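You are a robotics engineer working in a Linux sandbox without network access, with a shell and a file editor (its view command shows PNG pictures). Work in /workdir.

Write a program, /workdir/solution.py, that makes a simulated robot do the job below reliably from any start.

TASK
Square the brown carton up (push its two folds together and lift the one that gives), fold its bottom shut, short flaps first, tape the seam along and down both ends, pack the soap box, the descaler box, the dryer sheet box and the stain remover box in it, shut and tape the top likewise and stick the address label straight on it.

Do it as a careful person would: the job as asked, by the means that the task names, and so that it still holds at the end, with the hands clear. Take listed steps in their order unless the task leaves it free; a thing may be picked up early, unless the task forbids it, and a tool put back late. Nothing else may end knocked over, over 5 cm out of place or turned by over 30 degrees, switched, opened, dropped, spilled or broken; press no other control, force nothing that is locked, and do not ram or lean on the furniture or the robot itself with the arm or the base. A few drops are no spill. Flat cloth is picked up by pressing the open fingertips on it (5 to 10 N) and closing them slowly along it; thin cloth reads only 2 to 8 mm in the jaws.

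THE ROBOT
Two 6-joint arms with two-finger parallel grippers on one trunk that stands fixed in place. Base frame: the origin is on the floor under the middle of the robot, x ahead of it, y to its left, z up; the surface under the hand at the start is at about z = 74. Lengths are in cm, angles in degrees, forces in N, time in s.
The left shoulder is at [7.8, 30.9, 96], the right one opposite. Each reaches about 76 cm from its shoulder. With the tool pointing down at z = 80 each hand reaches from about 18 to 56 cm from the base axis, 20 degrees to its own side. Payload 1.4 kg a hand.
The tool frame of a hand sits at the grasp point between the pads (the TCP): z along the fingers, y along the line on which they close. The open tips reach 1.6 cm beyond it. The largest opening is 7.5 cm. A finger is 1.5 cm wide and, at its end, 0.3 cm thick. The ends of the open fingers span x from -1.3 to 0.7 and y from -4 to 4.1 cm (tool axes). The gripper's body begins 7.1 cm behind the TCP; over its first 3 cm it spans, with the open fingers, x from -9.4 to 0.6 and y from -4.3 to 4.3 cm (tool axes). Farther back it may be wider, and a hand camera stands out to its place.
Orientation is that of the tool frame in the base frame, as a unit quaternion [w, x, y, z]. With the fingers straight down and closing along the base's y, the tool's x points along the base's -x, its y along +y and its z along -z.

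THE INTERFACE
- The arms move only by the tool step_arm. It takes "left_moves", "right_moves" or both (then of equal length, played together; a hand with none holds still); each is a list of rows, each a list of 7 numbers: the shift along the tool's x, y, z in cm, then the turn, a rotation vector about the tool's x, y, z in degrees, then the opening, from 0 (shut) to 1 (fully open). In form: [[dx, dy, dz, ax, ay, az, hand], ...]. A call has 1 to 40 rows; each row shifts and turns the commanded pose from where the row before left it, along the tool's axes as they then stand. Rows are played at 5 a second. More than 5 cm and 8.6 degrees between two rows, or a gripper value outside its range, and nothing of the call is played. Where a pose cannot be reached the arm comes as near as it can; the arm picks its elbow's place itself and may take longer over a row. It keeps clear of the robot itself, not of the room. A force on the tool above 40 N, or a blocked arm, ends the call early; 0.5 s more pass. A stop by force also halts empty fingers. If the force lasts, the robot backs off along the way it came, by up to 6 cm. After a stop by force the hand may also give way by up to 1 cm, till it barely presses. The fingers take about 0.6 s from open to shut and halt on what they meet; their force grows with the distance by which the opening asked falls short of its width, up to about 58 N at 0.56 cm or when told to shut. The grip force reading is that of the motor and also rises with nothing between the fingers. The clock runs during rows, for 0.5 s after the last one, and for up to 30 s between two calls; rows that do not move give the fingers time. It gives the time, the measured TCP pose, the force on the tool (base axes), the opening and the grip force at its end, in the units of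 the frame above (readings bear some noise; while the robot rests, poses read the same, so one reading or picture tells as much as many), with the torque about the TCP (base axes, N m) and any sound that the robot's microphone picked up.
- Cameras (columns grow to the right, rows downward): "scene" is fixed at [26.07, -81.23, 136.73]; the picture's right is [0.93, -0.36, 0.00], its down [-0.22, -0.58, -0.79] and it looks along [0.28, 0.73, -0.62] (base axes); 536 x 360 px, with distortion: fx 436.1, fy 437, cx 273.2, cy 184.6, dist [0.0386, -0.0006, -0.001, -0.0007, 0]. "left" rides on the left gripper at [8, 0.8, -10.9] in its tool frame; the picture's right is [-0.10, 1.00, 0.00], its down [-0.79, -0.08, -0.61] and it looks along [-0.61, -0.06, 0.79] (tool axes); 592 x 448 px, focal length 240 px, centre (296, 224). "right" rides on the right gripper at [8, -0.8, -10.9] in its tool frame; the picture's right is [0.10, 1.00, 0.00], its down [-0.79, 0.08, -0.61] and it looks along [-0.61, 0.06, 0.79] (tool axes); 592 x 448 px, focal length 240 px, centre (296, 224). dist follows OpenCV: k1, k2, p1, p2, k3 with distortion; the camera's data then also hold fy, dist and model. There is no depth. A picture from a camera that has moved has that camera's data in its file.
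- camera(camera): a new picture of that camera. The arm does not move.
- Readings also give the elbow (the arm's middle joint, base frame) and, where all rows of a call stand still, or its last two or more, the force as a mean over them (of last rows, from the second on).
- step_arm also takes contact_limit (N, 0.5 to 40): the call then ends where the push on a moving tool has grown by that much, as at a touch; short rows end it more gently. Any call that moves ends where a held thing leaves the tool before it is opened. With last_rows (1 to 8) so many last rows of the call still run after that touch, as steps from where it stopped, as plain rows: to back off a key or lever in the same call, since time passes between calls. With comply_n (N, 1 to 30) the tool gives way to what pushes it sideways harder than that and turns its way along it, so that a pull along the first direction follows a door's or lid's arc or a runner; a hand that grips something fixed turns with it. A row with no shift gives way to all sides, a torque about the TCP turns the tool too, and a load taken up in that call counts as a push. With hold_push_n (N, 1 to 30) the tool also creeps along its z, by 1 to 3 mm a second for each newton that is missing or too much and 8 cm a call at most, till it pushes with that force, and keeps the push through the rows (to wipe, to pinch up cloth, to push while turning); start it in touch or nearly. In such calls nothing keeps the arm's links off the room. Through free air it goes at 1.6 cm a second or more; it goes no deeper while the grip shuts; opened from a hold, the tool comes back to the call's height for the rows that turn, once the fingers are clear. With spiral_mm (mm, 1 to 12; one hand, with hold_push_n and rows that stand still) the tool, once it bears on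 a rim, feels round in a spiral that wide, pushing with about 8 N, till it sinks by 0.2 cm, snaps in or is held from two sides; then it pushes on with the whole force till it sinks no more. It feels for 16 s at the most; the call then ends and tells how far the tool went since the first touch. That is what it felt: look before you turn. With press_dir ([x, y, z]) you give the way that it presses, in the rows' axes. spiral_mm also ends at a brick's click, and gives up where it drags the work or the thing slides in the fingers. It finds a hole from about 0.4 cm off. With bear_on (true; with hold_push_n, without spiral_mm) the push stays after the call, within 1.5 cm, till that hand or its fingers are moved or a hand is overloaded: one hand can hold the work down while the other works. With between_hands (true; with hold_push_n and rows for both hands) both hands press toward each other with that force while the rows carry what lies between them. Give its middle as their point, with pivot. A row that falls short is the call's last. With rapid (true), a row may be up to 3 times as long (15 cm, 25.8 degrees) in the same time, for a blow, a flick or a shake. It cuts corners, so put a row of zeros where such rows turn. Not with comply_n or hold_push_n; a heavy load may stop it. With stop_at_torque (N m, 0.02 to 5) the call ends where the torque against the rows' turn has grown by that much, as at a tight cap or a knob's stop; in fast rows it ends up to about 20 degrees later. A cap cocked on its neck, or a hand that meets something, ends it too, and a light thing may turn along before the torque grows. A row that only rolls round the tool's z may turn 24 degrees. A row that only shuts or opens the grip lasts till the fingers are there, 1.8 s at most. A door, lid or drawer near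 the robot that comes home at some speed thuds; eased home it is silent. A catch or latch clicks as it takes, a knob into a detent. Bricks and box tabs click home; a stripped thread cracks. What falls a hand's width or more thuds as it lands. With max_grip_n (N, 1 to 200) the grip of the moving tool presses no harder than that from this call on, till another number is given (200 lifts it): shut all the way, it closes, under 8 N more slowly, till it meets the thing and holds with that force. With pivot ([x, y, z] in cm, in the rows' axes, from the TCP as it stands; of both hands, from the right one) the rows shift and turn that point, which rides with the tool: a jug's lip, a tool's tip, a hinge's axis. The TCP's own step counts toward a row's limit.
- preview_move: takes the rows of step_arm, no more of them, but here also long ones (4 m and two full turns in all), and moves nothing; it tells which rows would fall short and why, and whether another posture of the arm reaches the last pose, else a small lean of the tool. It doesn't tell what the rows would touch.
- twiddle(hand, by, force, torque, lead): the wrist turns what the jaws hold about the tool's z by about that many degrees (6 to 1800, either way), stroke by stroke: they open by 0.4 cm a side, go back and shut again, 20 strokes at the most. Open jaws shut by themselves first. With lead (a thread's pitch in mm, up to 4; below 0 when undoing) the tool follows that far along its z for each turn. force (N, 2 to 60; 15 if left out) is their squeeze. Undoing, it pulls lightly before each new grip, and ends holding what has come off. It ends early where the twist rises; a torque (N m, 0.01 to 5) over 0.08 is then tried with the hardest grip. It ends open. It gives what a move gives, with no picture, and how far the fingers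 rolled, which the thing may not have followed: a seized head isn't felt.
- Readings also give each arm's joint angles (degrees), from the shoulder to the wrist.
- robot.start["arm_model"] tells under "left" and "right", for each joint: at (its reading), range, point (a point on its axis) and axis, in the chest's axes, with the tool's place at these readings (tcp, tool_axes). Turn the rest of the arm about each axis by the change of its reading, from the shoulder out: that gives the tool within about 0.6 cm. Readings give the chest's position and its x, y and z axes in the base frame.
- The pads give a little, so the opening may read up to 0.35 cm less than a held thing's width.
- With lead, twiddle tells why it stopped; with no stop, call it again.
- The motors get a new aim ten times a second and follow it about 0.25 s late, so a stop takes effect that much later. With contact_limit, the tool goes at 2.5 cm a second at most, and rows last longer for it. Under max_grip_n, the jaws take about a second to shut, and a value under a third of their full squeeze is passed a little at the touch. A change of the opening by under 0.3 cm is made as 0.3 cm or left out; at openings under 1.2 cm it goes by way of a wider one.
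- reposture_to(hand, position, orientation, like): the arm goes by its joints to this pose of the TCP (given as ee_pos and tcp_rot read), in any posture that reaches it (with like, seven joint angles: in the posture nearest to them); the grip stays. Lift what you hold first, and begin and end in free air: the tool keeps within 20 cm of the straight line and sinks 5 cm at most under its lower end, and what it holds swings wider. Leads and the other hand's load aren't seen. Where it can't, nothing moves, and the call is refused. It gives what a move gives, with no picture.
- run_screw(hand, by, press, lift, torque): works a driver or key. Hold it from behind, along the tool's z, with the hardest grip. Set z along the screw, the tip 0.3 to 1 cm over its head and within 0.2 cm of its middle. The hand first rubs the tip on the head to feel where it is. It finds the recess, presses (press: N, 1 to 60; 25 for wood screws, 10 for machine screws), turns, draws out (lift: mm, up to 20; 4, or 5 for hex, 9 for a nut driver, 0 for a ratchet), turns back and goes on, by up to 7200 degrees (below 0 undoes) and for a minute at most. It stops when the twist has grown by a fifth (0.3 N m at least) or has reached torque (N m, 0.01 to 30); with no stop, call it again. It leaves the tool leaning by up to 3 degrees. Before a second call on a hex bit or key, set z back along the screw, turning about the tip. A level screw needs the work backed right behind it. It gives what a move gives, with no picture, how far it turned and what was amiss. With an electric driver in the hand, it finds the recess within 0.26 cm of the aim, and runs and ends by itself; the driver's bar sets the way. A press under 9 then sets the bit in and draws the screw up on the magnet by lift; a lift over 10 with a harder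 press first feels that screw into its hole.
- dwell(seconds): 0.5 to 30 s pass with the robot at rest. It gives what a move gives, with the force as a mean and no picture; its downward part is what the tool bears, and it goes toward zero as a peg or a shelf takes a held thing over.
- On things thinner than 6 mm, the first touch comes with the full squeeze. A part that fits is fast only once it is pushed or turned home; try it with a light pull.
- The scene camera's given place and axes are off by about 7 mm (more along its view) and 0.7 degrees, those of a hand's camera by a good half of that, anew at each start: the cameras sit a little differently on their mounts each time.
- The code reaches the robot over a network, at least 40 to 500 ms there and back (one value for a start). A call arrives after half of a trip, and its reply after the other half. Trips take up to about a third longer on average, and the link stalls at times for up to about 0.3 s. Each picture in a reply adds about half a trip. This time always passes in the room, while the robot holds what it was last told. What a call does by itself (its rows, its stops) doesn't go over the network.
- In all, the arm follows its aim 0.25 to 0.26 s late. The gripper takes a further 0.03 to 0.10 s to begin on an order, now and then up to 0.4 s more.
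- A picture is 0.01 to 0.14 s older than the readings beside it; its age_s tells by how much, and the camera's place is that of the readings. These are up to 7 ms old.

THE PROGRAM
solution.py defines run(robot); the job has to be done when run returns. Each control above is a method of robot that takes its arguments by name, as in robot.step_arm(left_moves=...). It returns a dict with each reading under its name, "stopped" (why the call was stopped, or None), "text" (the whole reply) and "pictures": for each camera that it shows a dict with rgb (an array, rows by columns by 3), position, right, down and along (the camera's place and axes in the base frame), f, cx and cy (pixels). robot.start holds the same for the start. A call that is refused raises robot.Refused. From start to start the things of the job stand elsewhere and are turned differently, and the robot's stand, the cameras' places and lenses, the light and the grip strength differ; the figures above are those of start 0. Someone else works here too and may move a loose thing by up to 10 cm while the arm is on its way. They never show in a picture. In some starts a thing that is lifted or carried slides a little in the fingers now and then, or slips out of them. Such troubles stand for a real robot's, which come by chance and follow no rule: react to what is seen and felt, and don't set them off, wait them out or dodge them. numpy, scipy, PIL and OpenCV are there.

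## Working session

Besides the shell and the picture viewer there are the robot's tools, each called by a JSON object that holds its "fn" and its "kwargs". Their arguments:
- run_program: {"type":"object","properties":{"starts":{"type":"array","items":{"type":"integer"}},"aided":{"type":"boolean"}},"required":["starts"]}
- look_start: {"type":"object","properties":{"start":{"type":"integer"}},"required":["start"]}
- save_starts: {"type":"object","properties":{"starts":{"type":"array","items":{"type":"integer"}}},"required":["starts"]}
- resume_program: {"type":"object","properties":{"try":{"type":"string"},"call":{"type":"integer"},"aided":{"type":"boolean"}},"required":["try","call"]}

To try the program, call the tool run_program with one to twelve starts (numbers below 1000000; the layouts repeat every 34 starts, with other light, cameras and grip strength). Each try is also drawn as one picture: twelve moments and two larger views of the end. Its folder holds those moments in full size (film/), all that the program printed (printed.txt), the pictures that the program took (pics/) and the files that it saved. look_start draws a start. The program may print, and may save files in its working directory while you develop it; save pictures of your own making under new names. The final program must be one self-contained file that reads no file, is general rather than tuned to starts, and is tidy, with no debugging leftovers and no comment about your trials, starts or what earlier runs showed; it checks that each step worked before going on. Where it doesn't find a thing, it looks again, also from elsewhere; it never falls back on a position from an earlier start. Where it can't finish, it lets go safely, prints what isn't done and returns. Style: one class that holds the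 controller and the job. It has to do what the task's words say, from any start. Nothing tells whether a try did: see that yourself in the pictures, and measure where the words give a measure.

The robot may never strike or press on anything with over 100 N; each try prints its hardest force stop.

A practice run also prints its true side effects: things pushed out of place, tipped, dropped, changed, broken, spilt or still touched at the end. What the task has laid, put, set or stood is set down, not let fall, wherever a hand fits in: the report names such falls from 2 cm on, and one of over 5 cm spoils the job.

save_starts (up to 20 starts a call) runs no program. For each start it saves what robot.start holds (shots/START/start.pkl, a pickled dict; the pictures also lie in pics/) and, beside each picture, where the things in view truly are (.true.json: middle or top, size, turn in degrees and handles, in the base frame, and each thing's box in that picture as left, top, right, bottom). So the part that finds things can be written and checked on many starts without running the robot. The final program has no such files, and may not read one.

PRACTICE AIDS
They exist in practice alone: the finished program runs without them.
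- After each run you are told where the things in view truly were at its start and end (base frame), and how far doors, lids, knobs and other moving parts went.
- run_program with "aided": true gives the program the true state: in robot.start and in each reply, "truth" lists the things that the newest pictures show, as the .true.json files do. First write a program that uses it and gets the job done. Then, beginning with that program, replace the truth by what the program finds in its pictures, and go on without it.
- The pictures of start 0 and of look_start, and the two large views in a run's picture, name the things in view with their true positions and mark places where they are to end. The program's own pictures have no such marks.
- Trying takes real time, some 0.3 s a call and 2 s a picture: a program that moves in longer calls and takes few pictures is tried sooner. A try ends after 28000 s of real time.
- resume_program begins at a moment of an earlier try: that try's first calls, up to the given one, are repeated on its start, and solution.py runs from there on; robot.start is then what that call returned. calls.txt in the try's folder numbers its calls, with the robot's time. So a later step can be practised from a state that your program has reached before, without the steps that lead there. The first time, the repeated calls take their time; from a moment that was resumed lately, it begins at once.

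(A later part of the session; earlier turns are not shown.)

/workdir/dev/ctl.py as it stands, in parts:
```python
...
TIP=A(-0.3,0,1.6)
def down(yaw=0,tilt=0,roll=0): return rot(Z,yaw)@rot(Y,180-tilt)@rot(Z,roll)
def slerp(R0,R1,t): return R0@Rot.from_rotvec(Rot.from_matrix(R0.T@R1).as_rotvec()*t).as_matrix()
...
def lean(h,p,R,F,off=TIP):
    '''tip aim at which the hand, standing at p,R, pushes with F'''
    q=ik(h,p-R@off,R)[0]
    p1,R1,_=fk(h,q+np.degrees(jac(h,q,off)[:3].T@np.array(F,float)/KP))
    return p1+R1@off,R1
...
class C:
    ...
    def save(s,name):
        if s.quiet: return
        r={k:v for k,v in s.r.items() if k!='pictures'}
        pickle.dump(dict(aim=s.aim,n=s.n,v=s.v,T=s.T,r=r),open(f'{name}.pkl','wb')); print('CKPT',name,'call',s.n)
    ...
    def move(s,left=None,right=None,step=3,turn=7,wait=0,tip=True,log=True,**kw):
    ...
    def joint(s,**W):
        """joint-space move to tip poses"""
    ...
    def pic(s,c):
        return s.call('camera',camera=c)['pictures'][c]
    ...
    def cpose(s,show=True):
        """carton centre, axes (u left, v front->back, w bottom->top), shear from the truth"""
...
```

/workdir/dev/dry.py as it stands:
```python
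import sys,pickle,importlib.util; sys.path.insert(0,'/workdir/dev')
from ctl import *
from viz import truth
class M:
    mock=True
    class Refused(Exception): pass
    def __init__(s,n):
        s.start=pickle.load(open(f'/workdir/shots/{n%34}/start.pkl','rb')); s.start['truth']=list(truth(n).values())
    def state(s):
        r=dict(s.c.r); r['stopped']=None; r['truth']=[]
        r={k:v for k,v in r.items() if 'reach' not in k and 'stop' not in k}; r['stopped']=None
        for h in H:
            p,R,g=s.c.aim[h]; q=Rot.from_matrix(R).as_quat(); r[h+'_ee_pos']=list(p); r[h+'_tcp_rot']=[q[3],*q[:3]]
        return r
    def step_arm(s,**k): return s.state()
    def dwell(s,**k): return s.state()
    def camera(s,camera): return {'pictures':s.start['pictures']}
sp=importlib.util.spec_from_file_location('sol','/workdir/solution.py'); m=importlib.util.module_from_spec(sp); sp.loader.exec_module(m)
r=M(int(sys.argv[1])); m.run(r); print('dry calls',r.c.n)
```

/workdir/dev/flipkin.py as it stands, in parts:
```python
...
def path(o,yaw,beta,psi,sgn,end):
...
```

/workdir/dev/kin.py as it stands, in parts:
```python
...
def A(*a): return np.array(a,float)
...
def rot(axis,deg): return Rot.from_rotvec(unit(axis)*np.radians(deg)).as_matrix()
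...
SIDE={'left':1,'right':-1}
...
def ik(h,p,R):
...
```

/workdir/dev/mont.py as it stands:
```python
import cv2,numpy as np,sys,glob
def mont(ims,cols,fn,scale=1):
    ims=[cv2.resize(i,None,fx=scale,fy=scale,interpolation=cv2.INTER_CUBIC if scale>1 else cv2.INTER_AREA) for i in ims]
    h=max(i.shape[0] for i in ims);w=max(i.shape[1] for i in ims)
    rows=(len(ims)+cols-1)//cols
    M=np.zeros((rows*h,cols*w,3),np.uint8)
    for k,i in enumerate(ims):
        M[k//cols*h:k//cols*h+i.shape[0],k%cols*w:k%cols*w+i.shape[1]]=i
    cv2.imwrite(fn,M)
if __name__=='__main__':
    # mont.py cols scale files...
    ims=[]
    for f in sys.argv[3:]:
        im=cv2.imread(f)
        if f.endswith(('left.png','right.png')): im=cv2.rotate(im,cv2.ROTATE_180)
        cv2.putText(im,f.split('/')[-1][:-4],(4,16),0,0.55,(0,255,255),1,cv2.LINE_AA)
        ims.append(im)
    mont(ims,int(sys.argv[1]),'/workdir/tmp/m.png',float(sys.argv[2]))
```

```bash
cd /workdir; cat runs/027_start3/printed.txt | head -60; echo; grep -n -A40 "CKPT a" runs/026_start3/printed.txt | cut -c1-220
```

```text
   carton c[38.3  0.7 86.6] yaw -1 u_z 0 w_el -90 shear -2 n10 bB:1 fB:0 lB:70 lt:1 rB:68 rt:-0
#84 L tip[ 36.3  26.1 101. ] e[0.3 0.1 0. ] 1d F[ 2. -0.  0.] g0.00 R tip[ 41.8 -10.1 103.1] e[-0.2 -0.1  0.1] 1d F[ 0. -1. -1.] g4.49
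#85 R tip[46.1  0.7 95. ] e[ 0.2  0.  -0.5] 1d F[2. 1. 1.] g4.49
#86 R tip[46.1  0.7 94.9] e[ 0.2  0.  -0.5] 1d F[ 0.  0. -0.] g0.27
#87 R tip[46.2 -9.9 95. ] e[-0.3 -0.  -0.4] 1d F[ 1. -1.  0.] g0.27
   carton c[42.9 -3.  86.7] yaw -64 u_z -0 w_el -89 shear -2 n10 bB:-0 bt:0 fB:0 lB:70 rB:68 rt:-0
#88 R tip[46.2 -9.8 95.1] e[-0.3  0.  -0.3] 1d F[-0. -0. -1.] g3.77
#89 R tip[ 46.3  -9.8 100.7] e[-0.1  0.  -0.3] 1d F[-2. -1. -2.] g3.77
   carton c[43.  -3.1 86.6] yaw -64 u_z -0 w_el -90 shear -2 n10 bB:-0 bt:0 fB:0 lB:70 rB:68 rt:-0
CKPT a call 89
#90 L tip[ 38.2   7.2 102. ] e[ 0.   0.5 -0. ] 0d F[ 0.  1. -0.] g0.00 R tip[ 47.8 -13.  102. ] e[-0.   0.1  0. ] 0d F[-4.  2. -2.] g0.00
#91 L tip[39.   5.3 97.1] e[-0.   0.2  0.2] 1d F[ 2. -0.  2.] g0.00 R tip[ 47.1 -11.3  96.5] e[ 0.1  0.1 -0.3] 0d F[ 3. -1.  1.] g0.00
   carton c[43.  -3.1 86.6] yaw -64 u_z -0 w_el -90 shear -2 n10 bB:-0 bt:0 fB:0 ft:1 lB:70 rB:68
#92 L tip[39.9  3.3 97.1] e[-1.3  2.8 -0.9] 6d F[-6. 10.  3.] g0.00 R tip[46.  -9.4 97. ] e[ 2.9 -2.8  0.2] 8d F[  5. -10.   4.] g0.00
   carton c[42.9 -3.1 86.6] yaw -66 u_z -0 w_el -90 shear -0 n10 bB:7 bt:1 fB:8 ft:0 lB:70 rB:68
   M [49.2 47. ]
#93 L tip[39.9  3.6 94.6] e[-1.2  3.7 -0.6] 7d F[-4. 10.  6.] g0.00 R tip[46.3 -9.3 95.9] e[ 4.2 -3.4  1.3] 12d F[  4. -10.   7.] g0.00
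   carton c[43.  -3.  86.6] yaw -66 u_z 0 w_el -90 shear 0 n10 bB:8 bt:2 fB:7 ft:0 lB:70 rB:68
   M [58.7 60.1]
#94 L tip[39.4  3.9 92.2] e[-0.8  3.6  0.9] 6d F[-5. 11. 10.] g0.00 R tip[46.3 -9.3 93.2] e[ 5.2 -3.3  1.9] 13d F[  4. -10.   6.] g0.00
   carton c[42.8 -2.8 86.6] yaw -66 u_z 0 w_el -90 shear 0 n10 bB:7 bt:1 fB:2 ft:2 lB:70 rB:68
   M [59.  63.9]
#95 L tip[39.5  3.8 92. ] e[0.4 2.3 4.2] 2d F[-6. 13. 20.] g0.00 R tip[46.4 -9.7 91.9] e[ 5.1 -2.7  3.6] 13d F[  2. -12.  16.] g0.00
   carton c[42.9 -3.  86.6] yaw -66 u_z 0 w_el -90 shear 0 n10 bB:1 bt:2 fB:2 ft:0 lB:70 rB:68
   M [57.  60.5]
#96 L tip[39.6  3.5 91.7] e[1.  1.3 5.2] 4d F[-7. 11. 23.] g0.00 R tip[ 46.6 -10.1  91.9] e[ 4.7 -2.5  4.6] 12d F[  1. -14.  17.] g0.00
   carton c[43.  -3.4 86.6] yaw -66 u_z -0 w_el -90 shear -0 n10 bB:1 bt:5 fB:2 ft:-3 lB:70 rB:68
   M [52.2 57.1]
#97 L tip[39.8  3.1 91.5] e[1.4 0.6 5.9] 6d F[-6. 11. 24.] g0.00 R tip[ 46.9 -10.5  91.8] e[ 4.4 -2.4  5.3] 12d F[  0. -14.  20.] g0.00
   carton c[43.2 -3.8 86.6] yaw -66 u_z -0 w_el -90 shear 0 n10 bB:2 bt:8 fB:2 ft:-6 lB:70 rB:68
   M [46.3 52.1]
#99 L tip[39.4  4.  95.4] e[-0.7  1.4 -1.5] 5d F[-0.  2. -0.] g0.00 R tip[46.8 -9.8 96.6] e[ 1.  -0.9 -0.4] 3d F[ 1. -2. -0.] g0.00
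   carton c[43.1 -3.3 90.3] yaw -63 u_z -0 w_el -85 shear -2 n10 bB:1 bt:1 fB:1 ft:-1 lB:70 rB:68
   {'stopped in row 12 (left hand)': 'the force on the tool passed its limit at 66 N (the readings are from after the stop); the commanded pose is now the measured one'}
  STOP stopped in row 12 (left hand): the force on the tool passed its limit at 66 N (the readings are from after the stop); the commanded pose is now the measured one
#100 L tip[39.   3.6 89.2] e[0. 0. 0.] 0d F[0. 2. 2.] g0.00 R tip[ 48.1 -10.   92.4] e[0. 0. 0.] 0d F[ 1. -1.  1.] g0.00
   carton c[43.3 -3.3 86.6] yaw -60 u_z -0 w_el -90 shear -1 n10 bB:2 bt:0 fB:3 ft:1 lB:70 rB:68
   carton c[43.3 -3.3 86.6] yaw -60 u_z -0 w_el -90 shear -1 n10 bB:2 bt:0 fB:3 ft:1 lB:70 rB:68
#102 L tip[38.6  4.  94.6] e[-1.5  1.3 -2.3] 7d F[1. 1. 0.] g0.00 R tip[46.6 -9.7 96.3] e[ 0.8 -0.8 -0.6] 3d F[-1. -4. -1.] g0.00
   carton c[41.9 -2.8 91.2] yaw -63 u_z -6 w_el -94 shear -2 n10 bB:1 bt:0 fB:1 ft:1 lB:70 rB:68
#103 L tip[ 37.7   7.4 101.5] e[-0.  -0.2 -0.5] 0d F[ 1. -1.  0.] g0.00 R tip[ 48.  -13.4 101.5] e[-0.2  0.5 -0.5] 2d F[-3.  1. -2.] g0.00
   carton c[41.1 -3.3 86.6] yaw -70 u_z 0 w_el -90 shear -2 n10 bB:0 bt:1 fB:1 ft:1 lB:70 rB:68
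   carton c[41.1 -3.3 86.6] yaw -70 u_z 0 w_el -90 shear -2 n10 bB:0 bt:1 fB:1 ft:1 lB:70 rB:68
CKPT b call 106

16:CKPT a call 72
17-#73 L tip[ 38.6  14.8 101.8] e[ 0.1  0.2 -0.2] 1d F[ 2. -0.  0.] g0.00 R tip[ 38.1 -13.4 102. ] e[ 0.  0. -0.] 0d F[0. 1. 1.] g0.00
18-#74 L tip[38.5 13.2 97.1] e[0.1 0.2 0.2] 0d F[-2. -0. -0.] g0.00 R tip[ 38.1 -11.6  96.8] e[-0.   0.1 -0.1] 0d F[ 1. -1.  1.] g0.00
19-   carton c[38.3  0.6 86.6] yaw -1 u_z -0 w_el -90 shear -0 n10 bB:1 fB:0 lB:1 lt:1 rB:-0 rt:-0
20-#75 L tip[38.3  9.8 97.1] e[ 0.2  1.5 -0.2] 3d F[-2.  4.  0.] g0.00 R tip[37.8 -8.4 97.1] e[-0.1 -1.4 -0.1] 3d F[ 0. -4.  2.] g0.00
21-   carton c[38.3  0.7 86.6] yaw -1 u_z -0 w_el -90 shear -2 n10 bB:1 fB:0 lB:17 lt:1 rB:15 rt:-0
22-   M [29.3 28.4]
23-#76 L tip[38.5  8.7 96.2] e[0.5 1.5 0.5] 3d F[1. 4. 4.] g0.00 R tip[37.8 -7.4 96. ] e[ 0.1 -1.5  0.3] 3d F[ 0. -4.  3.] g0.00
24-   carton c[38.3  0.7 86.6] yaw -1 u_z -0 w_el -90 shear -2 n10 bB:1 fB:0 lB:32 lt:1 rB:29 rt:-0
25-   M [32.8 31.1]
26-#77 L tip[38.4  7.1 94.8] e[0.8 0.7 1.3] 2d F[-0.  2.  5.] g0.00 R tip[37.9 -5.8 94.7] e[ 0.4 -0.6  1.1] 2d F[-0. -3.  5.] g0.00
27-   carton c[38.3  0.7 86.6] yaw -1 u_z 0 w_el -90 shear -2 n10 bB:1 fB:0 lB:56 lt:1 rB:51 rt:-0
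28-   M [34.6 32.1]
29-#78 L tip[38.2  6.3 91.4] e[ 1.  -0.6  1.7] 4d F[-2. -0.  4.] g0.00 R tip[38.1 -4.8 91.7] e[1.  0.7 1.9] 5d F[0. 0. 5.] g0.00
30-   carton c[38.3  0.7 86.6] yaw -1 u_z 0 w_el -90 shear -2 n10 bB:1 fB:0 lB:104 lt:1 rB:97 rt:-0
31-   M [30.2 30. ]
32-#79 L tip[38.1  6.4 89.5] e[ 0.8 -1.1  1.6] 5d F[ 0. -3.  3.] g0.00 R tip[37.9 -4.9 89.6] e[0.9 1.4 1.8] 5d F[-0.  2.  3.] g0.00
33-   carton c[38.3  0.7 86.6] yaw -1 u_z 0 w_el -90 shear -2 n10 bB:1 fB:0 lB:126 lt:1 rB:123 rt:-0
34-   M [24.2 25.3]
35-#80 L tip[38.1  6.6 88.5] e[ 0.6 -1.1  1.2] 4d F[ 0. -2.  2.] g0.00 R tip[37.9 -5.  88.6] e[0.7 1.5 1.5] 5d F[0. 2. 3.] g0.00
36-   carton c[38.3  0.7 86.6] yaw -1 u_z 0 w_el -90 shear -2 n10 bB:1 fB:0 lB:135 lt:1 rB:132 rt:-0
37-   M [18.1 21.1]
38-#81 L tip[38.2  8.  95.8] e[-0.1  0.4 -0.2] 0d F[-3.  0. -1.] g0.00 R tip[38.1 -6.2 95.6] e[-0.   0.2 -0.4] 1d F[-2. -0. -1.] g0.00
39-   carton c[38.3  0.7 86.6] yaw -1 u_z 0 w_el -90 shear -2 n10 bB:1 fB:0 lB:70 lt:1 rB:68 rt:-0
40-#82 L tip[ 38.4  15.  101.6] e[-0.   0.4 -0.4] 1d F[-2. -0. -2.] g0.00 R tip[ 38.1 -13.1 101.6] e[ 0.1  0.3 -0.4] 1d F[-1.  1. -2.] g0.00
41-   carton c[38.3  0.7 86.6] yaw -1 u_z 0 w_el -90 shear -2 n10 bB:1 fB:0 lB:70 lt:1 rB:68 rt:-0
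42-CKPT b call 83
```

View /workdir/runs/027_start3/film.png

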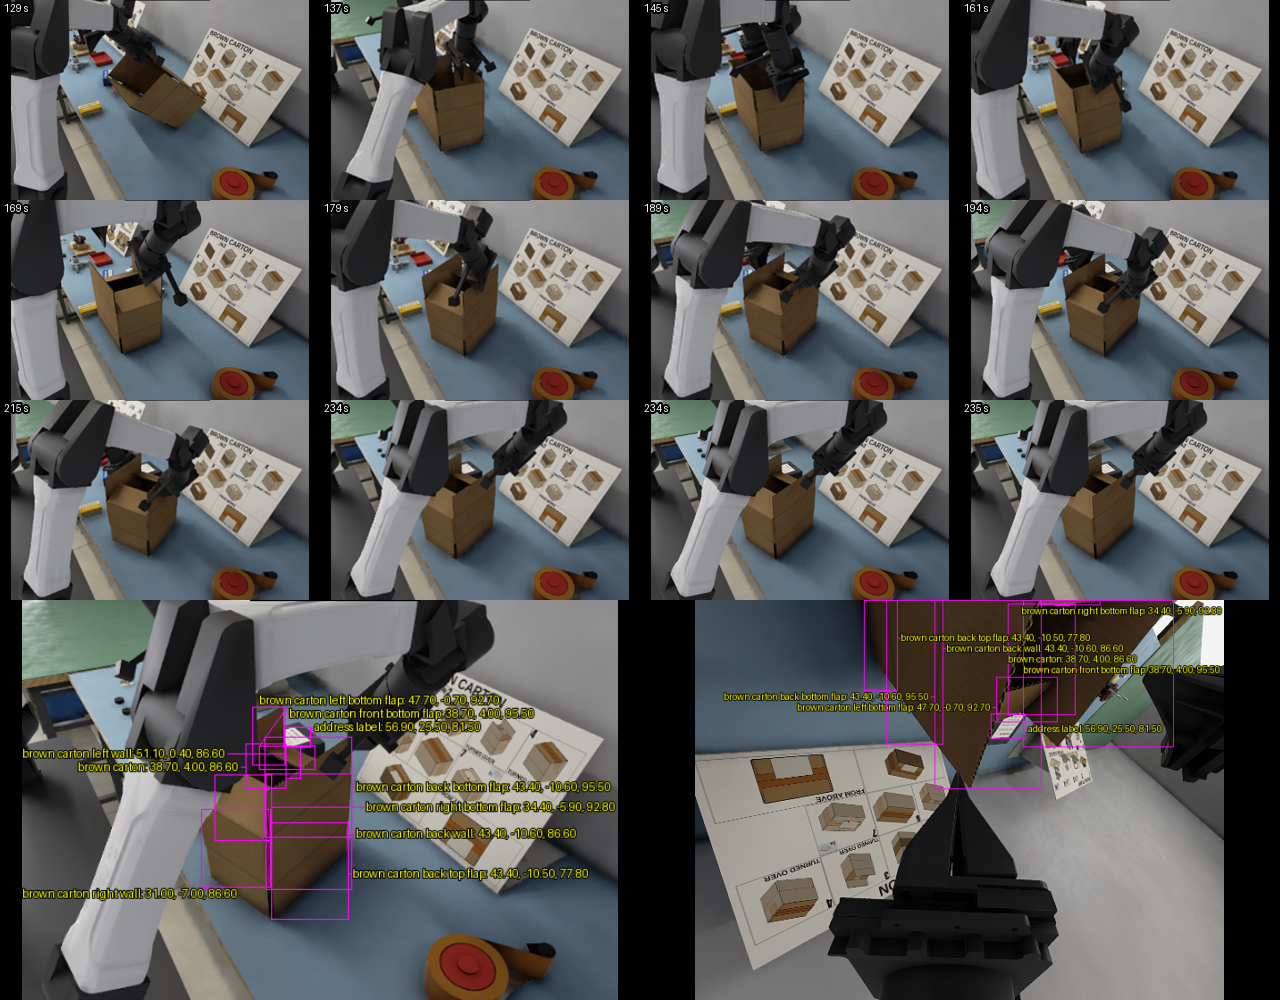

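```bash
cd /workdir
cat > solution.py <<'E'
import sys; sys.path.insert(0,'/workdir/dev')
from ctl import *
def run(robot):
    c=C(robot,'/workdir/runs/026_start3/b.pkl')
    o1,Rc,sh=c.cpose()
    F=rot(Z,np.degrees(np.arctan2(Rc[1,0],Rc[0,0]))-90); o=A(o1[0],o1[1],0)
    P=lambda x,y,z:o+F@A(x,y,z)
    RL=F@down(-90,47)
    c.move(left=[(P(-2,4,102),RL,0),(P(-2,-6,97),RL,0)],right=(P(7.65,-18,101),F@down(80,55),0.6))
    for z in (93,91.5,90.5,89.5):
        c.move(left=(P(-2,-6,z),RL,0),step=1,wait=1); c.cpose()
    c.pic('scene'); c.pic('right')
    hinge=P(7.5,0,91.65)
    def pinch(b,y=-6,g=0,Fz=0):
        Q=F@rot(Y,-b); p=hinge+Q@A(0.15,y,4.6); R=Q@down(90,62)
        return (*lean('right',p,R,A(0,0,-Fz)),g)
    c.move(right=[pinch(0,-13,0.6),pinch(0,-6,0.6)],wait=1); c.move(right=(None,None,0),wait=3); c.cpose(); c.save('a')
    for b in (15,30,45):
        c.move(right=pinch(b,Fz=6),step=1,turn=4,wait=1); c.cpose()
    c.pic('scene')
    c.move(left=[(P(-2.5,-3,96),RL,0),(P(-2.5,6,102),RL,0)]); c.cpose()
    for b in (60,75,85):
        c.move(right=pinch(b,Fz=6),step=1,turn=4,wait=1); c.cpose()
    c.pic('scene')
    c.move(right=pinch(65,Fz=0),step=1,turn=4,wait=1); c.cpose()
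    c.move(right=pinch(50,g=0.6),step=1,turn=4,wait=2); c.cpose()
    c.move(right=pinch(50,-14,g=0.6),wait=1); c.cpose(); c.pic('scene'); c.save('b')
E
python3 dev/dry.py 3
```

```text
dry calls 105
```

{"fn": "resume_program", "kwargs": {"try": "026_start3", "call": 83, "aided": true}}

```text
start 3: the program ran to its end; ended at 198 s after 22 calls; force stops 0; side effects: none; picture: runs/028_start3/film.png
truly, at the start (base frame, cm): brown carton middle [42.4, -1.5, 74.2], turned -90.0 degrees; soap box middle [29.6, 16.2, 75.6], turned 169.0 degrees; brown carton inside top [37.9, -1.5, 81.8], turned -90.0 degrees; descaler box middle [44.7, 35.2, 76.1], turned 68.0 degrees; dryer sheet box middle [46.5, 22.9, 75.8], turned 116.0 degrees; stain remover box middle [57.9, 13.4, 75.8], turned -13.0 degrees; address label middle [56.9, 25.5, 81.5], turned -90.0 degrees; brown carton back bottom flap middle [33.5, -16.5, 75.1], turned to 0.0 degrees (shut 90.0, open 0.0); brown carton front bottom flap middle [33.5, -1.5, 74.2], turned to 0.0 degrees (shut 90.0, open 0.0); brown carton left bottom flap middle [33.9, 1.5, 74.8], turned to 0.0 degrees (shut 90.0, open 0.0); brown carton right bottom flap middle [33.9, -19.5, 74.4], turned to -0.0 degrees (shut 90.0, open 0.0); brown carton back wall middle [42.4, -16.5, 75.1], turned to 178.0 degrees (shut 90.0, open 0.0); brown carton left wall middle [42.4, 1.5, 74.8], turned to 2.0 degrees (shut 90.0, open 0.0); brown carton right wall middle [42.4, -19.5, 74.4], turned to 2.0 degrees (shut 90.0, open 0.0); brown carton back top flap middle [51.3, -16.5, 75.1], turned to 0.0 degrees (shut 90.0, open 0.0); brown carton front top flap middle [51.3, -1.5, 74.2], turned to 0.0 degrees (shut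 90.0, open 0.0)
truly, at the end (base frame, cm): brown carton middle [32.0, 3.2, 86.6], turned -102.0 degrees; soap box middle [29.4, 17.0, 75.6], turned 176.0 degrees; brown carton inside top [39.5, 1.6, 91.1], turned -102.0 degrees; descaler box middle [44.7, 35.2, 76.1], turned 68.0 degrees; stain remover box middle [58.2, 14.2, 75.8], turned -23.0 degrees; address label middle [56.9, 25.5, 81.5], turned -90.0 degrees; brown carton front bottom flap middle [31.9, 3.2, 95.5], turned to -1.2 degrees (shut 90.0, open 0.0); brown carton right bottom flap middle [38.2, -5.5, 91.4], turned to 88.5 degrees (shut 90.0, open 0.0); brown carton right wall middle [37.3, -9.2, 86.6], turned to 87.4 degrees (shut 90.0, open 0.0); brown carton left bottom flap middle [40.7, 8.1, 91.8], turned to 82.8 degrees (shut 90.0, open 0.0); brown carton back bottom flap middle [44.5, -0.1, 94.7], turned to 38.8 degrees (shut 90.0, open 0.0); brown carton left wall middle [41.6, 11.8, 86.6], turned to 87.4 degrees (shut 90.0, open 0.0); brown carton back wall middle [46.9, -0.6, 86.6], turned to 92.6 degrees (shut 90.0, open 0.0); brown carton right top flap middle [37.3, -9.2, 78.1], turned to 0.1 degrees (shut 90.0, open 0.0); brown carton back top flap middle [46.8, -0.6, 77.8], turned to 1.0 degrees (shut 90.0, open 0.0); brown carton left top flap middle [41.6, 11.7, 78.1], turned to 1.3 degrees (shut 90.0, open 0.0)
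truly, parts that move: brown carton back bottom flap turns from 90 (shut) to 0 (open) degrees: 0 at the start, -0.7 to 75.6 on the way, 38.8 at the end; brown carton front bottom flap turns from 90 (shut) to 0 (open) degrees: 0 at the start, -1.8 to 0.3 on the way, -1.2 at the end; brown carton left bottom flap turns from 90 (shut) to 0 (open) degrees: 0 at the start, 0 to 88.2 on the way, 82.8 at the end; brown carton right bottom flap turns from 90 (shut) to 0 (open) degrees: -0 at the start, -0 to 111.3 on the way, 88.5 at the end; brown carton back wall turns from 90 (shut) to 0 (open) degrees: 178 at the start, 92.2 to 178 on the way, 92.6 at the end; brown carton left wall turns from 90 (shut) to 0 (open) degrees: 2 at the start, 2 to 87.8 on the way, 87.4 at the end; brown carton right wall turns from 90 (shut) to 0 (open) degrees: 2 at the start, 2 to 87.8 on the way, 87.4 at the end; brown carton back top flap turns from 90 (shut) to 0 (open) degrees: 0 at the start, 0 to 1.4 on the way, 1 at the end
rB:80 rt:-0
#86 L tip[36.9 -5.4 92.4] e[ 0.6 -0.1  0.8] 2d F[-1.  1.  2.] g0.00
   carton c[38.3  0.7 86.6] yaw -1 u_z -0 w_el -90 shear -2 n12 bB:1 bt:0 fB:0 ft:1 lB:70 lt:1 rB:96 rt:-0
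#87 L tip[36.9 -5.5 91.6] e[ 0.6 -0.2  1. ] 2d F[ 0. -1.  2.] g0.00
   carton c[38.3  0.7 86.6] yaw -1 u_z -0 w_el -90 shear -2 n12 bB:1 bt:0 fB:0 ft:1 lB:70 lt:1 rB:104 rt:-0
#88 L tip[36.9 -5.7 90.9] e[ 0.7 -0.4  1.4] 3d F[-0.  0.  4.] g0.00
   carton c[38.3  0.7 86.6] yaw -1 u_z -0 w_el -90 shear -2 n12 bB:1 bt:1 fB:0 ft:1 lB:72 lt:1 rB:111 rt:-0
#91 R tip[45.9 -5.5 96.3] e[ 0.  -0.1  0.1] 0d F[ 1.  0. -0.] g4.49
#92 R tip[45.9 -5.5 96.2] e[ 0.  -0.1 -0. ] 0d F[0. 0. 0.] g0.27
   carton c[38.2  0.7 86.6] yaw -1 u_z -0 w_el -90 shear -2 n10 bB:-1 fB:0 ft:1 lB:72 rB:111 rt:-0
CKPT a call 92
#93 R tip[44.9 -5.5 96. ] e[1.6 1.1 3.3] 8d F[2. 0. 6.] g0.27
   carton c[38.2  0.7 86.6] yaw -1 u_z -0 w_el -90 shear -2 n10 bB:13 fB:0 ft:1 lB:72 rB:111 rt:-0
#94 R tip[42.8 -5.9 95.9] e[1.1 0.7 4.2] 6d F[ 3. -2. 14.] g0.36
   carton c[36.7  0.5 86.6] yaw -2 u_z 0 w_el -89 shear -3 n10 bB:19 bt:0 fB:-1 lB:73 rB:111 rt:-0
#95 R tip[42.3 -5.6 95.9] e[1.8 0.9 5.4] 8d F[ 1. -5. 18.] g1.25
   carton c[36.2  0.6 86.5] yaw -2 u_z -0 w_el -89 shear -3 n10 bB:21 bt:0 fB:-1 lB:74 rB:111 rt:-0
#97 L tip[ 36.    6.9 101.4] e[ 0.2  0.2 -0.6] 1d F[-0. -0. -1.] g0.00
   carton c[36.4  0.6 86.5] yaw -2 u_z 0 w_el -89 shear -3 n12 bB:23 bt:1 fB:-1 ft:15 lB:76 lt:1 rB:111 rt:-0
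#98 R tip[41.6 -4.8 95.9] e[1.9 1.6 6.8] 12d F[-2. -5. 19.] g2.09
   carton c[36.1  1.4 86.5] yaw -3 u_z -0 w_el -88 shear -3 n11 bB:26 bt:0 fB:-2 ft:18 lB:77 rB:111 rt:-4
#99 R tip[41.2 -5.  93.2] e[1.5 1.2 5.4] 12d F[-1.  1.  5.] g0.28
   carton c[39.5  1.2 86.6] yaw -11 u_z -0 w_el -90 shear -3 n11 bB:73 bt:1 fB:-1 ft:6 lB:88 rB:89 rt:0
#100 R tip[41.1 -5.2 92.7] e[1.2 0.7 5.6] 9d F[-2. -8. 30.] g0.29
   carton c[39.7  1.2 87. ] yaw -11 u_z 2 w_el -89 shear -2 n11 bB:76 bt:1 fB:-1 ft:5 lB:88 rB:89 rt:0
#102 R tip[41.7 -4.9 94.6] e[0.1 0.4 0.9] 2d F[ 0. -0.  1.] g0.28
   carton c[39.7  1.2 87. ] yaw -11 u_z -2 w_el -90 shear -2 n11 bB:65 bt:1 fB:-1 ft:6 lB:87 rB:89 rt:0
#103 R tip[42.3 -5.2 94.5] e[-0.1  0.1 -0.2] 0d F[-0.  1. -1.] g4.49
   carton c[39.4  1.3 86.6] yaw -12 u_z -0 w_el -90 shear -3 n11 bB:39 bt:1 fB:-1 ft:6 lB:83 rB:88 rt:0
#104 R tip[ 42.3 -13.2  94.4] e[ 0.1  0.2 -0.4] 0d F[0. 1. 0.] g4.49
   carton c[39.5  1.3 86.6] yaw -12 u_z -0 w_el -90 shear -3 n11 bB:39 bt:1 fB:-1 lB:83 lt:1 rB:88 rt:0
CKPT b call 105
```

```bash
cd /workdir; cat runs/015_start18/solution.py; cat runs/015_start18/printed.txt | cut -c1-250; ls runs/015_start18/pics; head -12 runs/028_start3/printed.txt
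```

```text
import sys; sys.path.insert(0,'/workdir/dev')
from ctl import *
def run(robot):
    c=C(robot)
    t=c.T['red tape gun']; F=rot(Z,t['yaw']); o=A(*t['handles'][0])
    P=lambda x,y,z:o+F@A(x,y,z)
    c.joint(right=(P(-2,0,8),F@down(0,20),1))
    c.move(right=(P(2.5,0,-2.2),F@down(0,20),1),step=1.5); c.gun()
    c.move(right=(None,None,0),wait=4); c.gun()
    c.save('a')
    c.move(right=(P(2.5,0,3),),step=1,wait=3); c.gun()
    R=down(90,20)
    c.move(right=((36,-12,78),R),step=2,turn=4,wait=3); c.pic('scene'); c.gun()
    for p,R in (((36,3,88),down(-90,-15)),((36,1,83),down(-90,-5)),((40,5,81),down(0,0)),((38,-8,90),down(-90,0)),((30,4,80),down(0,40))):
        c.joint(left=(p,R,1)); c.pic('left'); c.gun()
    c.save('b')
#1 R tip[ 46.6 -52.1  85.1] e[ 0.  -0.2  0.2] 0d F[ 3. -3.  1.] g7.50
#2 R tip[ 50.6 -50.8  74.8] e[-0.3 -0.   0.1] 0d F[-2.  0.  1.] g7.50
   gun 0 {'centre': [57.1, -47.3, 76.9], 'yaw': 15.0, 'tilt': 0, 'handles': [[48.5, -51.4, 76.9]], 'foot_top_z': [74.0, 79.8]}
#3 R tip[ 50.8 -50.8  74.9] e[-0.1 -0.1  0.2] 0d F[-0. -0.  1.] g2.19
   gun 0 {'centre': [57.1, -47.5, 76.9], 'yaw': 16.0, 'tilt': 0, 'handles': [[48.6, -51.8, 76.9]], 'foot_top_z': [74.0, 79.8]}
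CKPT a call 3
#4 R tip[ 48.7 -50.2  77.3] e[-2.1  0.6 -2.5] 5d F[-1. -0. -5.] g2.18
   gun 0 {'centre': [55.1, -47.0, 78.6], 'yaw': 15.0, 'tilt': 5, 'handles': [[46.5, -51.1, 79.3]], 'foot_top_z': [74.3, 82.9]}
#5 R tip[ 35.4 -13.1  77.3] e[-0.6 -1.1 -0.7] 3d F[-1. -1. -4.] g2.18
   gun 0 {'centre': [33.8, -5.6, 78.8], 'yaw': 90.0, 'tilt': 4, 'handles': [[35.5, -15.0, 79.4]], 'foot_top_z': [74.8, 82.8]}
   {'left hand out of reach, approached as far as the arm can': 'row 17 (row 17: the arm would meet the other arm; short by 0.4 cm and 1.0 degrees)'}
  STOP None
#7 L tip[38.2  5.8 88.7] e[0. 0. 0.] 0d F[-2.  3. -0.] g7.50
   gun 0 {'centre': [33.8, -5.6, 78.8], 'yaw': 90.0, 'tilt': 4, 'handles': [[35.5, -15.0, 79.4]], 'foot_top_z': [74.8, 82.8]}
   {'left hand out of reach, approached as far as the arm can': 'row 1 (row 1: the arm would meet the other arm; short by 2.5 cm and 3.0 degrees)'}
  STOP None
#9 L tip[38.2  5.7 88.6] e[0. 0. 0.] 0d F[-1.  0. -0.] g7.50
   gun 0 {'centre': [33.8, -5.6, 78.8], 'yaw': 90.0, 'tilt': 4, 'handles': [[35.5, -15.0, 79.4]], 'foot_top_z': [74.8, 82.8]}
#11 L tip[39.8  5.5 81. ] e[-0.2  0.5  0. ] 1d F[ 1. -2.  4.] g7.50
   gun 0 {'centre': [33.8, -5.6, 78.8], 'yaw': 90.0, 'tilt': 4, 'handles': [[35.5, -14.9, 79.4]], 'foot_top_z': [74.8, 82.8]}
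  !! 13 left margin -11.2 [-52.8  68.9  13.8  97.3   0.   37.2]
   {'left hand out of reach, approached as far as the arm can': 'row 7 (row 7: the arm would meet the other arm; short by 0.5 cm and 3.0 degrees)'}
  STOP None
#13 L tip[39.4 -0.3 85.1] e[0. 0. 0.] 0d F[-2.  2.  0.] g7.50
   gun 0 {'centre': [33.8, -5.6, 78.8], 'yaw': 90.0, 'tilt': 4, 'handles': [[35.5, -14.9, 79.4]], 'foot_top_z': [74.8, 82.8]}
   {'left hand out of reach, approached as far as the arm can': 'row 1 (row 1: the arm would meet the other arm; short by 0.5 cm and 3.0 degrees)'}
  STOP None
#15 L tip[39.3 -0.4 85. ] e[0. 0. 0.] 0d F[ 3. -2.  3.] g7.49
   gun 0 {'centre': [33.8, -5.6, 78.8], 'yaw': 90.0, 'tilt': 4, 'handles': [[35.4, -15.0, 79.4]], 'foot_top_z': [74.8, 82.8]}
CKPT b call 16
000_left.json
000_left.png
000_right.json
000_right.png
000_scene.json
000_scene.png
008_scene.json
008_scene.png
010_left.json
010_left.png
013_left.json
013_left.png
015_left.json
015_left.png
018_left.json
018_left.png
020_left.json
020_left.png
   carton c[38.3  0.7 86.6] yaw -1 u_z 0 w_el -90 shear -2 n10 bB:1 fB:0 lB:70 lt:1 rB:68 rt:-0
#84 L tip[36.5 -5.  96.9] e[ 0.3  0.3 -0.1] 0d F[-1.  1. -1.] g0.00 R tip[ 45.6 -17.3 101.2] e[-0.2  0.   0.2] 0d F[ 1. -0.  0.] g4.49
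#85 L tip[36.8 -5.3 93.8] e[ 0.6 -0.   0.8] 2d F[-0. -0.  2.] g0.00
   carton c[38.3  0.7 86.6] yaw -1 u_z -0 w_el -90 shear -2 n12 bB:1 bt:0 fB:0 ft:1 lB:70 lt:1 rB:80 rt:-0
#86 L tip[36.9 -5.4 92.4] e[ 0.6 -0.1  0.8] 2d F[-1.  1.  2.] g0.00
   carton c[38.3  0.7 86.6] yaw -1 u_z -0 w_el -90 shear -2 n12 bB:1 bt:0 fB:0 ft:1 lB:70 lt:1 rB:96 rt:-0
#87 L tip[36.9 -5.5 91.6] e[ 0.6 -0.2  1. ] 2d F[ 0. -1.  2.] g0.00
   carton c[38.3  0.7 86.6] yaw -1 u_z -0 w_el -90 shear -2 n12 bB:1 bt:0 fB:0 ft:1 lB:70 lt:1 rB:104 rt:-0
#88 L tip[36.9 -5.7 90.9] e[ 0.7 -0.4  1.4] 3d F[-0.  0.  4.] g0.00
   carton c[38.3  0.7 86.6] yaw -1 u_z -0 w_el -90 shear -2 n12 bB:1 bt:1 fB:0 ft:1 lB:72 lt:1 rB:111 rt:-0
#91 R tip[45.9 -5.5 96.3] e[ 0.  -0.1  0.1] 0d F[ 1.  0. -0.] g4.49
#92 R tip[45.9 -5.5 96.2] e[ 0.  -0.1 -0. ] 0d F[0. 0. 0.] g0.27
```

```bash
cd /workdir; python3 dev/mont.py 2 1 runs/028_start3/pics/*scene.png runs/028_start3/pics/*right.png; ls runs/028_start3/pics
```

```text
113_scene.json
113_scene.png
119_scene.json
119_scene.png
120_right.json
120_right.png
126_scene.json
126_scene.png
131_scene.json
131_scene.png
135_scene.json
135_scene.png
```

View /workdir/tmp/m.png

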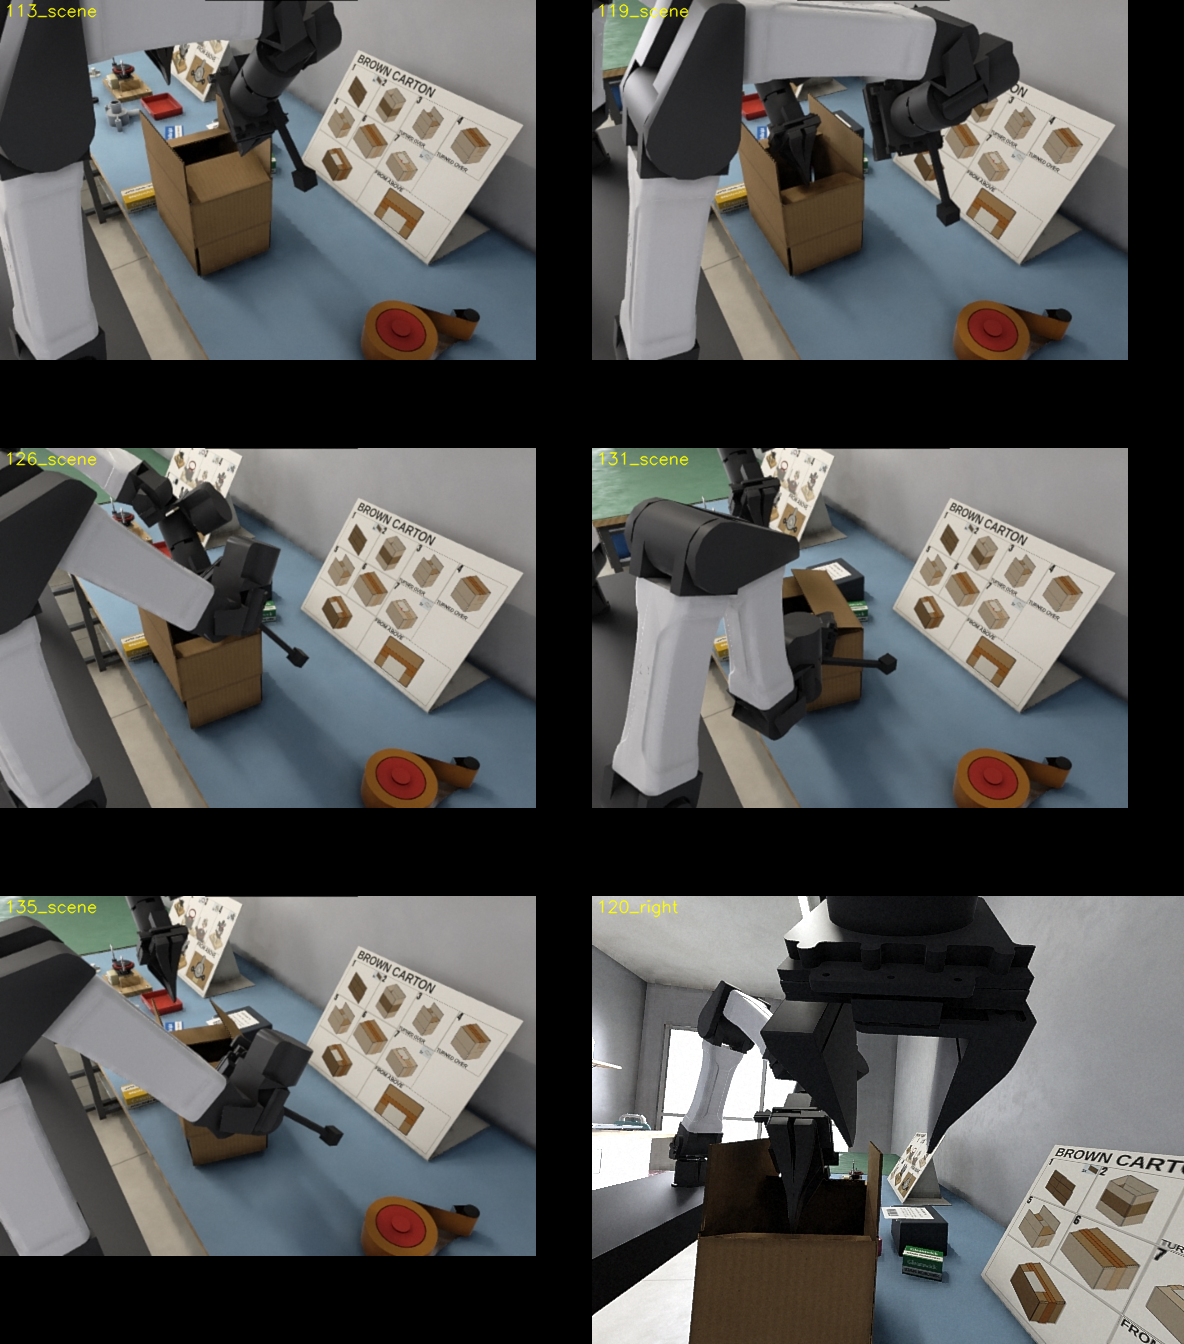

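```bash
cd /workdir
cat > /tmp/t.py <<'E'
import sys; sys.path.insert(0,'/workdir/dev')
from ctl import *
for x,y in((36,0),(38,0),(38,6),(41,6),(41,12),(38,-5)):
  for yaw in (90,75,60,45):
    F=rot(Z,yaw-90);o=A(x,y,0);P=lambda x,y,z:o+F@A(x,y,z)
    out=[]
    for top in (91.6,84.3):
        m=lambda h,p,R:round(ik(h,p-R@TIP,R)[1])
        H_=min(m('left',P(-2,-6,top+d),F@down(-90,50,180)) for d in(0,6))
        Pp=min(m('right',P(7.5,0,top)+F@rot(Y,-b)@A(0,-6,4.6),F@rot(Y,-b)@down(90,62)) for b in(0,40,80))
        S=min(m(h,P(0,s*u,top+d),F@down(-90*s,42)) for h,s in SIDE.items() for u,d in((12,6),(6,-3)))
        out.append((H_,Pp,S))
    print(x,y,yaw,out)
E
python3 /tmp/t.py
```

```text
36 0 90 [(-19, -2, 29), (-19, -26, 45)]
36 0 75 [(3, -9, 10), (3, -36, 26)]
36 0 60 [(26, -8, -12), (27, -35, 6)]
36 0 45 [(2, 1, -50), (16, -22, -23)]
38 0 90 [(-17, 1, 27), (-17, -21, 44)]
38 0 75 [(5, -6, 8), (5, -31, 24)]
38 0 60 [(22, -6, -18), (29, -31, 1)]
38 0 45 [(-3, 2, -58), (11, -20, -37)]
38 6 90 [(-7, 5, 18), (-7, -14, 34)]
38 6 75 [(17, 1, 0), (17, -19, 15)]
38 6 60 [(14, 3, -22), (29, -16, -4)]
38 6 45 [(-6, 11, -58), (8, -6, -37)]
41 6 90 [(-4, 9, 16), (-4, -8, 32)]
41 6 75 [(20, 4, -5), (20, -14, 12)]
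41 6 60 [(9, 6, -41), (23, -13, -12)]
41 6 45 [(-13, 12, -70), (1, -4, -50)]
41 12 90 [(9, 13, 7), (9, -1, 21)]
41 12 75 [(23, 11, -13), (34, -4, 4)]
41 12 60 [(1, 13, -46), (15, -1, -17)]
41 12 45 [(-16, 21, -72), (-2, 8, -52)]
38 -5 90 [(-24, 1, 20), (-24, -23, 36)]
38 -5 75 [(-3, -10, 13), (-3, -39, 29)]
38 -5 60 [(20, -14, -19), (20, -44, 4)]
38 -5 45 [(-2, -7, -60), (12, -35, -39)]
```

```bash
cd /workdir; cat > /tmp/t.py <<'E'
import sys; sys.path.insert(0,'/workdir/dev')
from ctl import *
m=lambda h,p,R:round(ik(h,p-R@TIP,R)[1])
for x,y,yaw in((38,0,90),(42,0,90),(42,6,90),(38,0,100),(42,0,100),(42,0,80),(44,-3,27),(48,0,35)):
  F=rot(Z,yaw-90);o=A(x,y,0);P=lambda x,y,z:o+F@A(x,y,z)
  print(x,y,yaw)
  for s in (1,-1):
    out=''
    for al in (25,35,45,55,65):
      out+=f' a{al}:'+str([[m('right',P(7.5*s,0,top)+F@rot(Y,-b*s)@A(0,-6,4.6),F@rot(Y,-b*s)@down(90,al)) for b in(0,45,75)] for top in(91.6,84.3)]).replace(' ','')
    print('   back ' if s>0 else '   front',out)
E
python3 /tmp/t.py
```

```text
38 0 90
   back   a25:[[13,48,21],[30,39,3]] a35:[[22,43,17],[38,34,-5]] a45:[[31,39,15],[46,31,-10]] a55:[[36,36,13],[36,29,-12]] a65:[[26,35,11],[26,30,-12]]
   front  a25:[[30,-28,-83],[46,-11,-75]] a35:[[38,-16,-72],[53,-2,-64]] a45:[[47,-6,-53],[46,8,-45]] a55:[[40,5,-37],[39,19,-29]] a65:[[30,16,-24],[30,16,-15]]
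42 0 90
   back   a25:[[-1,53,28],[22,46,8]] a35:[[13,50,23],[31,42,2]] a45:[[23,47,20],[39,39,-2]] a55:[[33,45,17],[36,39,-3]] a65:[[26,36,16],[26,36,-3]]
   front  a25:[[27,-52,-102],[43,-35,-95]] a35:[[35,-39,-91],[52,-15,-83]] a45:[[44,-18,-78],[49,-3,-70]] a55:[[39,-5,-63],[39,9,-55]] a65:[[28,11,-38],[28,16,-30]]
42 6 90
   back   a25:[[-21,57,33],[14,56,17]] a35:[[5,55,28],[31,50,10]] a45:[[26,53,23],[43,46,5]] a55:[[39,50,20],[39,44,2]] a65:[[29,44,17],[29,44,0]]
   front  a25:[[28,-58,-112],[44,-41,-105]] a35:[[39,-41,-98],[55,-21,-91]] a45:[[50,-13,-82],[53,3,-74]] a55:[[44,9,-61],[44,22,-53]] a65:[[35,16,-17],[35,16,-7]]
38 0 100
   back   a25:[[2,46,20],[21,40,1]] a35:[[10,43,19],[27,38,-3]] a45:[[16,41,19],[32,37,-5]] a55:[[21,38,19],[34,38,-3]] a65:[[23,27,20],[23,27,0]]
   front  a25:[[24,-52,-98],[41,-28,-91]] a35:[[29,-37,-89],[46,-19,-82]] a45:[[34,-26,-79],[45,-11,-71]] a55:[[34,-18,-67],[34,-5,-60]] a65:[[24,-12,-48],[24,1,-40]]
42 0 100
   back   a25:[[-21,44,27],[9,44,7]] a35:[[-15,41,25],[17,41,4]] a45:[[1,39,24],[22,39,4]] a55:[[9,36,24],[26,36,5]] a65:[[13,26,25],[23,26,9]]
   front  a25:[[21,-69,-116],[37,-53,-109]] a35:[[26,-60,-108],[42,-44,-101]] a45:[[30,-51,-98],[44,-30,-91]] a55:[[34,-34,-87],[34,-18,-80]] a65:[[23,-24,-74],[23,-11,-68]]
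42 0 80
   back   a25:[[14,55,30],[31,46,12]] a35:[[26,48,24],[42,39,3]] a45:[[38,42,18],[49,35,-4]] a55:[[40,38,14],[40,32,-9]] a65:[[31,36,10],[31,31,-11]]
   front  a25:[[32,-27,-85],[49,-8,-77]] a35:[[43,-9,-70],[57,6,-62]] a45:[[55,7,-49],[48,21,-39]] a55:[[47,22,-24],[39,22,-15]] a65:[[39,16,5],[31,16,5]]
44 -3 27
   back   a25:[[38,35,12],[54,39,12]] a35:[[53,38,11],[56,38,11]] a45:[[56,40,15],[44,40,15]] a55:[[43,41,23],[33,34,19]] a65:[[32,29,18],[23,24,-1]]
   front  a25:[[35,47,17],[51,47,17]] a35:[[50,51,25],[64,46,25]] a45:[[64,42,31],[52,35,13]] a55:[[52,32,19],[41,25,-2]] a65:[[40,24,8],[32,19,-15]]
48 0 35
   back   a25:[[33,42,13],[49,42,13]] a35:[[50,44,18],[66,44,18]] a45:[[67,49,26],[59,49,26]] a55:[[57,47,30],[47,41,15]] a65:[[45,37,18],[37,32,1]]
   front  a25:[[32,43,13],[48,43,13]] a35:[[50,45,19],[66,45,19]] a45:[[67,50,28],[59,50,28]] a55:[[57,46,29],[47,40,14]] a65:[[46,36,17],[38,31,0]]
```

```bash
cd /workdir; cat > solution.py <<'E'
import sys; sys.path.insert(0,'/workdir/dev')
from ctl import *
def run(robot):
    c=C(robot,'/workdir/runs/026_start3/b.pkl')
    o1,Rc,sh=c.cpose()
    yaw=np.degrees(np.arctan2(Rc[1,0],Rc[0,0])); o=A(o1[0],o1[1],91.65); G=rot(Z,yaw)
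    P=lambda x,y,z:o+G@A(x,y,z)
    def pinch(b,x=-6,g=0,F=(0,0,0),o=o,G=G):
        Q=G@rot(X,-b); p=o+G@A(0,-7.5,0)+Q@A(x,-0.15,4.6)
        return (*lean('right',p,Q@down(0,58),F),g)
    RL=G@down(180,42)
    def press(x,z,F=0): return (*lean('left',P(x,2.5,z),RL,A(0,0,-F)),0)
    c.move(left=[press(6,10),press(-5.5,5)],right=(P(-18,-7.65,9),G@down(-10,55),0.6))
    c.move(left=press(-5.5,-0.8,4),right=[pinch(0,-13,0.6),pinch(0,-6,0.6)],wait=1); c.move(right=(None,None,0),wait=3); c.cpose()
    c.move(right=pinch(17,F=(0,0,-4)),step=1,turn=4,wait=1); c.cpose()
    c.move(left=[press(-5.5,4),press(5.5,4)]); c.cpose()
    c.move(left=press(5.5,-0.8,4),step=1.5,wait=1); c.cpose()
    for b in (32,48):
        c.move(right=pinch(b,F=(0,0,-4)),step=1,turn=4,wait=1); c.cpose()
    c.move(left=[press(7,4),press(12,11),(A(38,22,102),down(-50,25))],right=pinch(48)); c.cpose()
    o2=A(43,-3,91.65); G2=rot(Z,27)
    c.move(right=[pinch(48,o=o+(o2-o)*t+Z*0.7*(0<t<1),G=slerp(G,G2,t)) for t in (0.01,0.25,0.5,0.75,0.99,1)],step=1.5,turn=5,wait=1)
    o1,Rc,sh=c.cpose(); o,G=o2,G2; c.save('a')
    RR={'left':G@rot(X,-35)@down(0,10),'right':G@rot(X,35)@down(0,28)}
    def fold(h,a,M,x,r=5.5,off=0.7):
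        a=np.radians(a); s=SIDE[h]
        p=P(x,s*(7.5-r*np.sin(a)+off*np.cos(a)),r*np.cos(a)+off*np.sin(a)); n=G@A(0,-s*np.cos(a),-np.sin(a))*M/r
        return (*lean(h,p,RR[h],n),0),n
    c.joint(left=(P(5,12,10),RR['left'],0))
    for ss in ((-10,0,10,20),(30,45),(60,75),(90,)):
        W=[fold('left',a,42*np.clip(a/20,0,1),5) for a in ss]
        c.move(left=[w[0] for w in W],right=[pinch(48,F=-w[1]*A(1,1,0)*0.7,o=o,G=G) for w in W],step=1.5,wait=1); c.cpose()
    c.move(left=fold('left',90,100,5)[0],step=1,wait=1); c.cpose()
    c.move(right=[pinch(35,o=o,G=G),pinch(28,g=0.5,o=o,G=G),pinch(28,-13,g=0.5,o=o,G=G)]); c.cpose()
    c.joint(right=(P(-6,-13,9),RR['right'],0))
    for ss in ((0,15,30,45),(60,75),(90,)):
        c.move(right=[fold('right',a,42*np.clip(a/30-0.3,0,1),-6)[0] for a in ss],step=1.5,wait=1); c.cpose()
    c.pic('scene')
    c.move(**{h:[fold(h,a,M,x)[0] for a,M in((80,20),(60,5),(30,0))]+[(P(x,SIDE[h]*11,10),RR[h],0)] for h,x in(('left',5),('right',-6))}); c.cpose()
    c.pic('scene'); c.save('b')
E
python3 dev/dry.py 3
```

```text
dry calls 107
```

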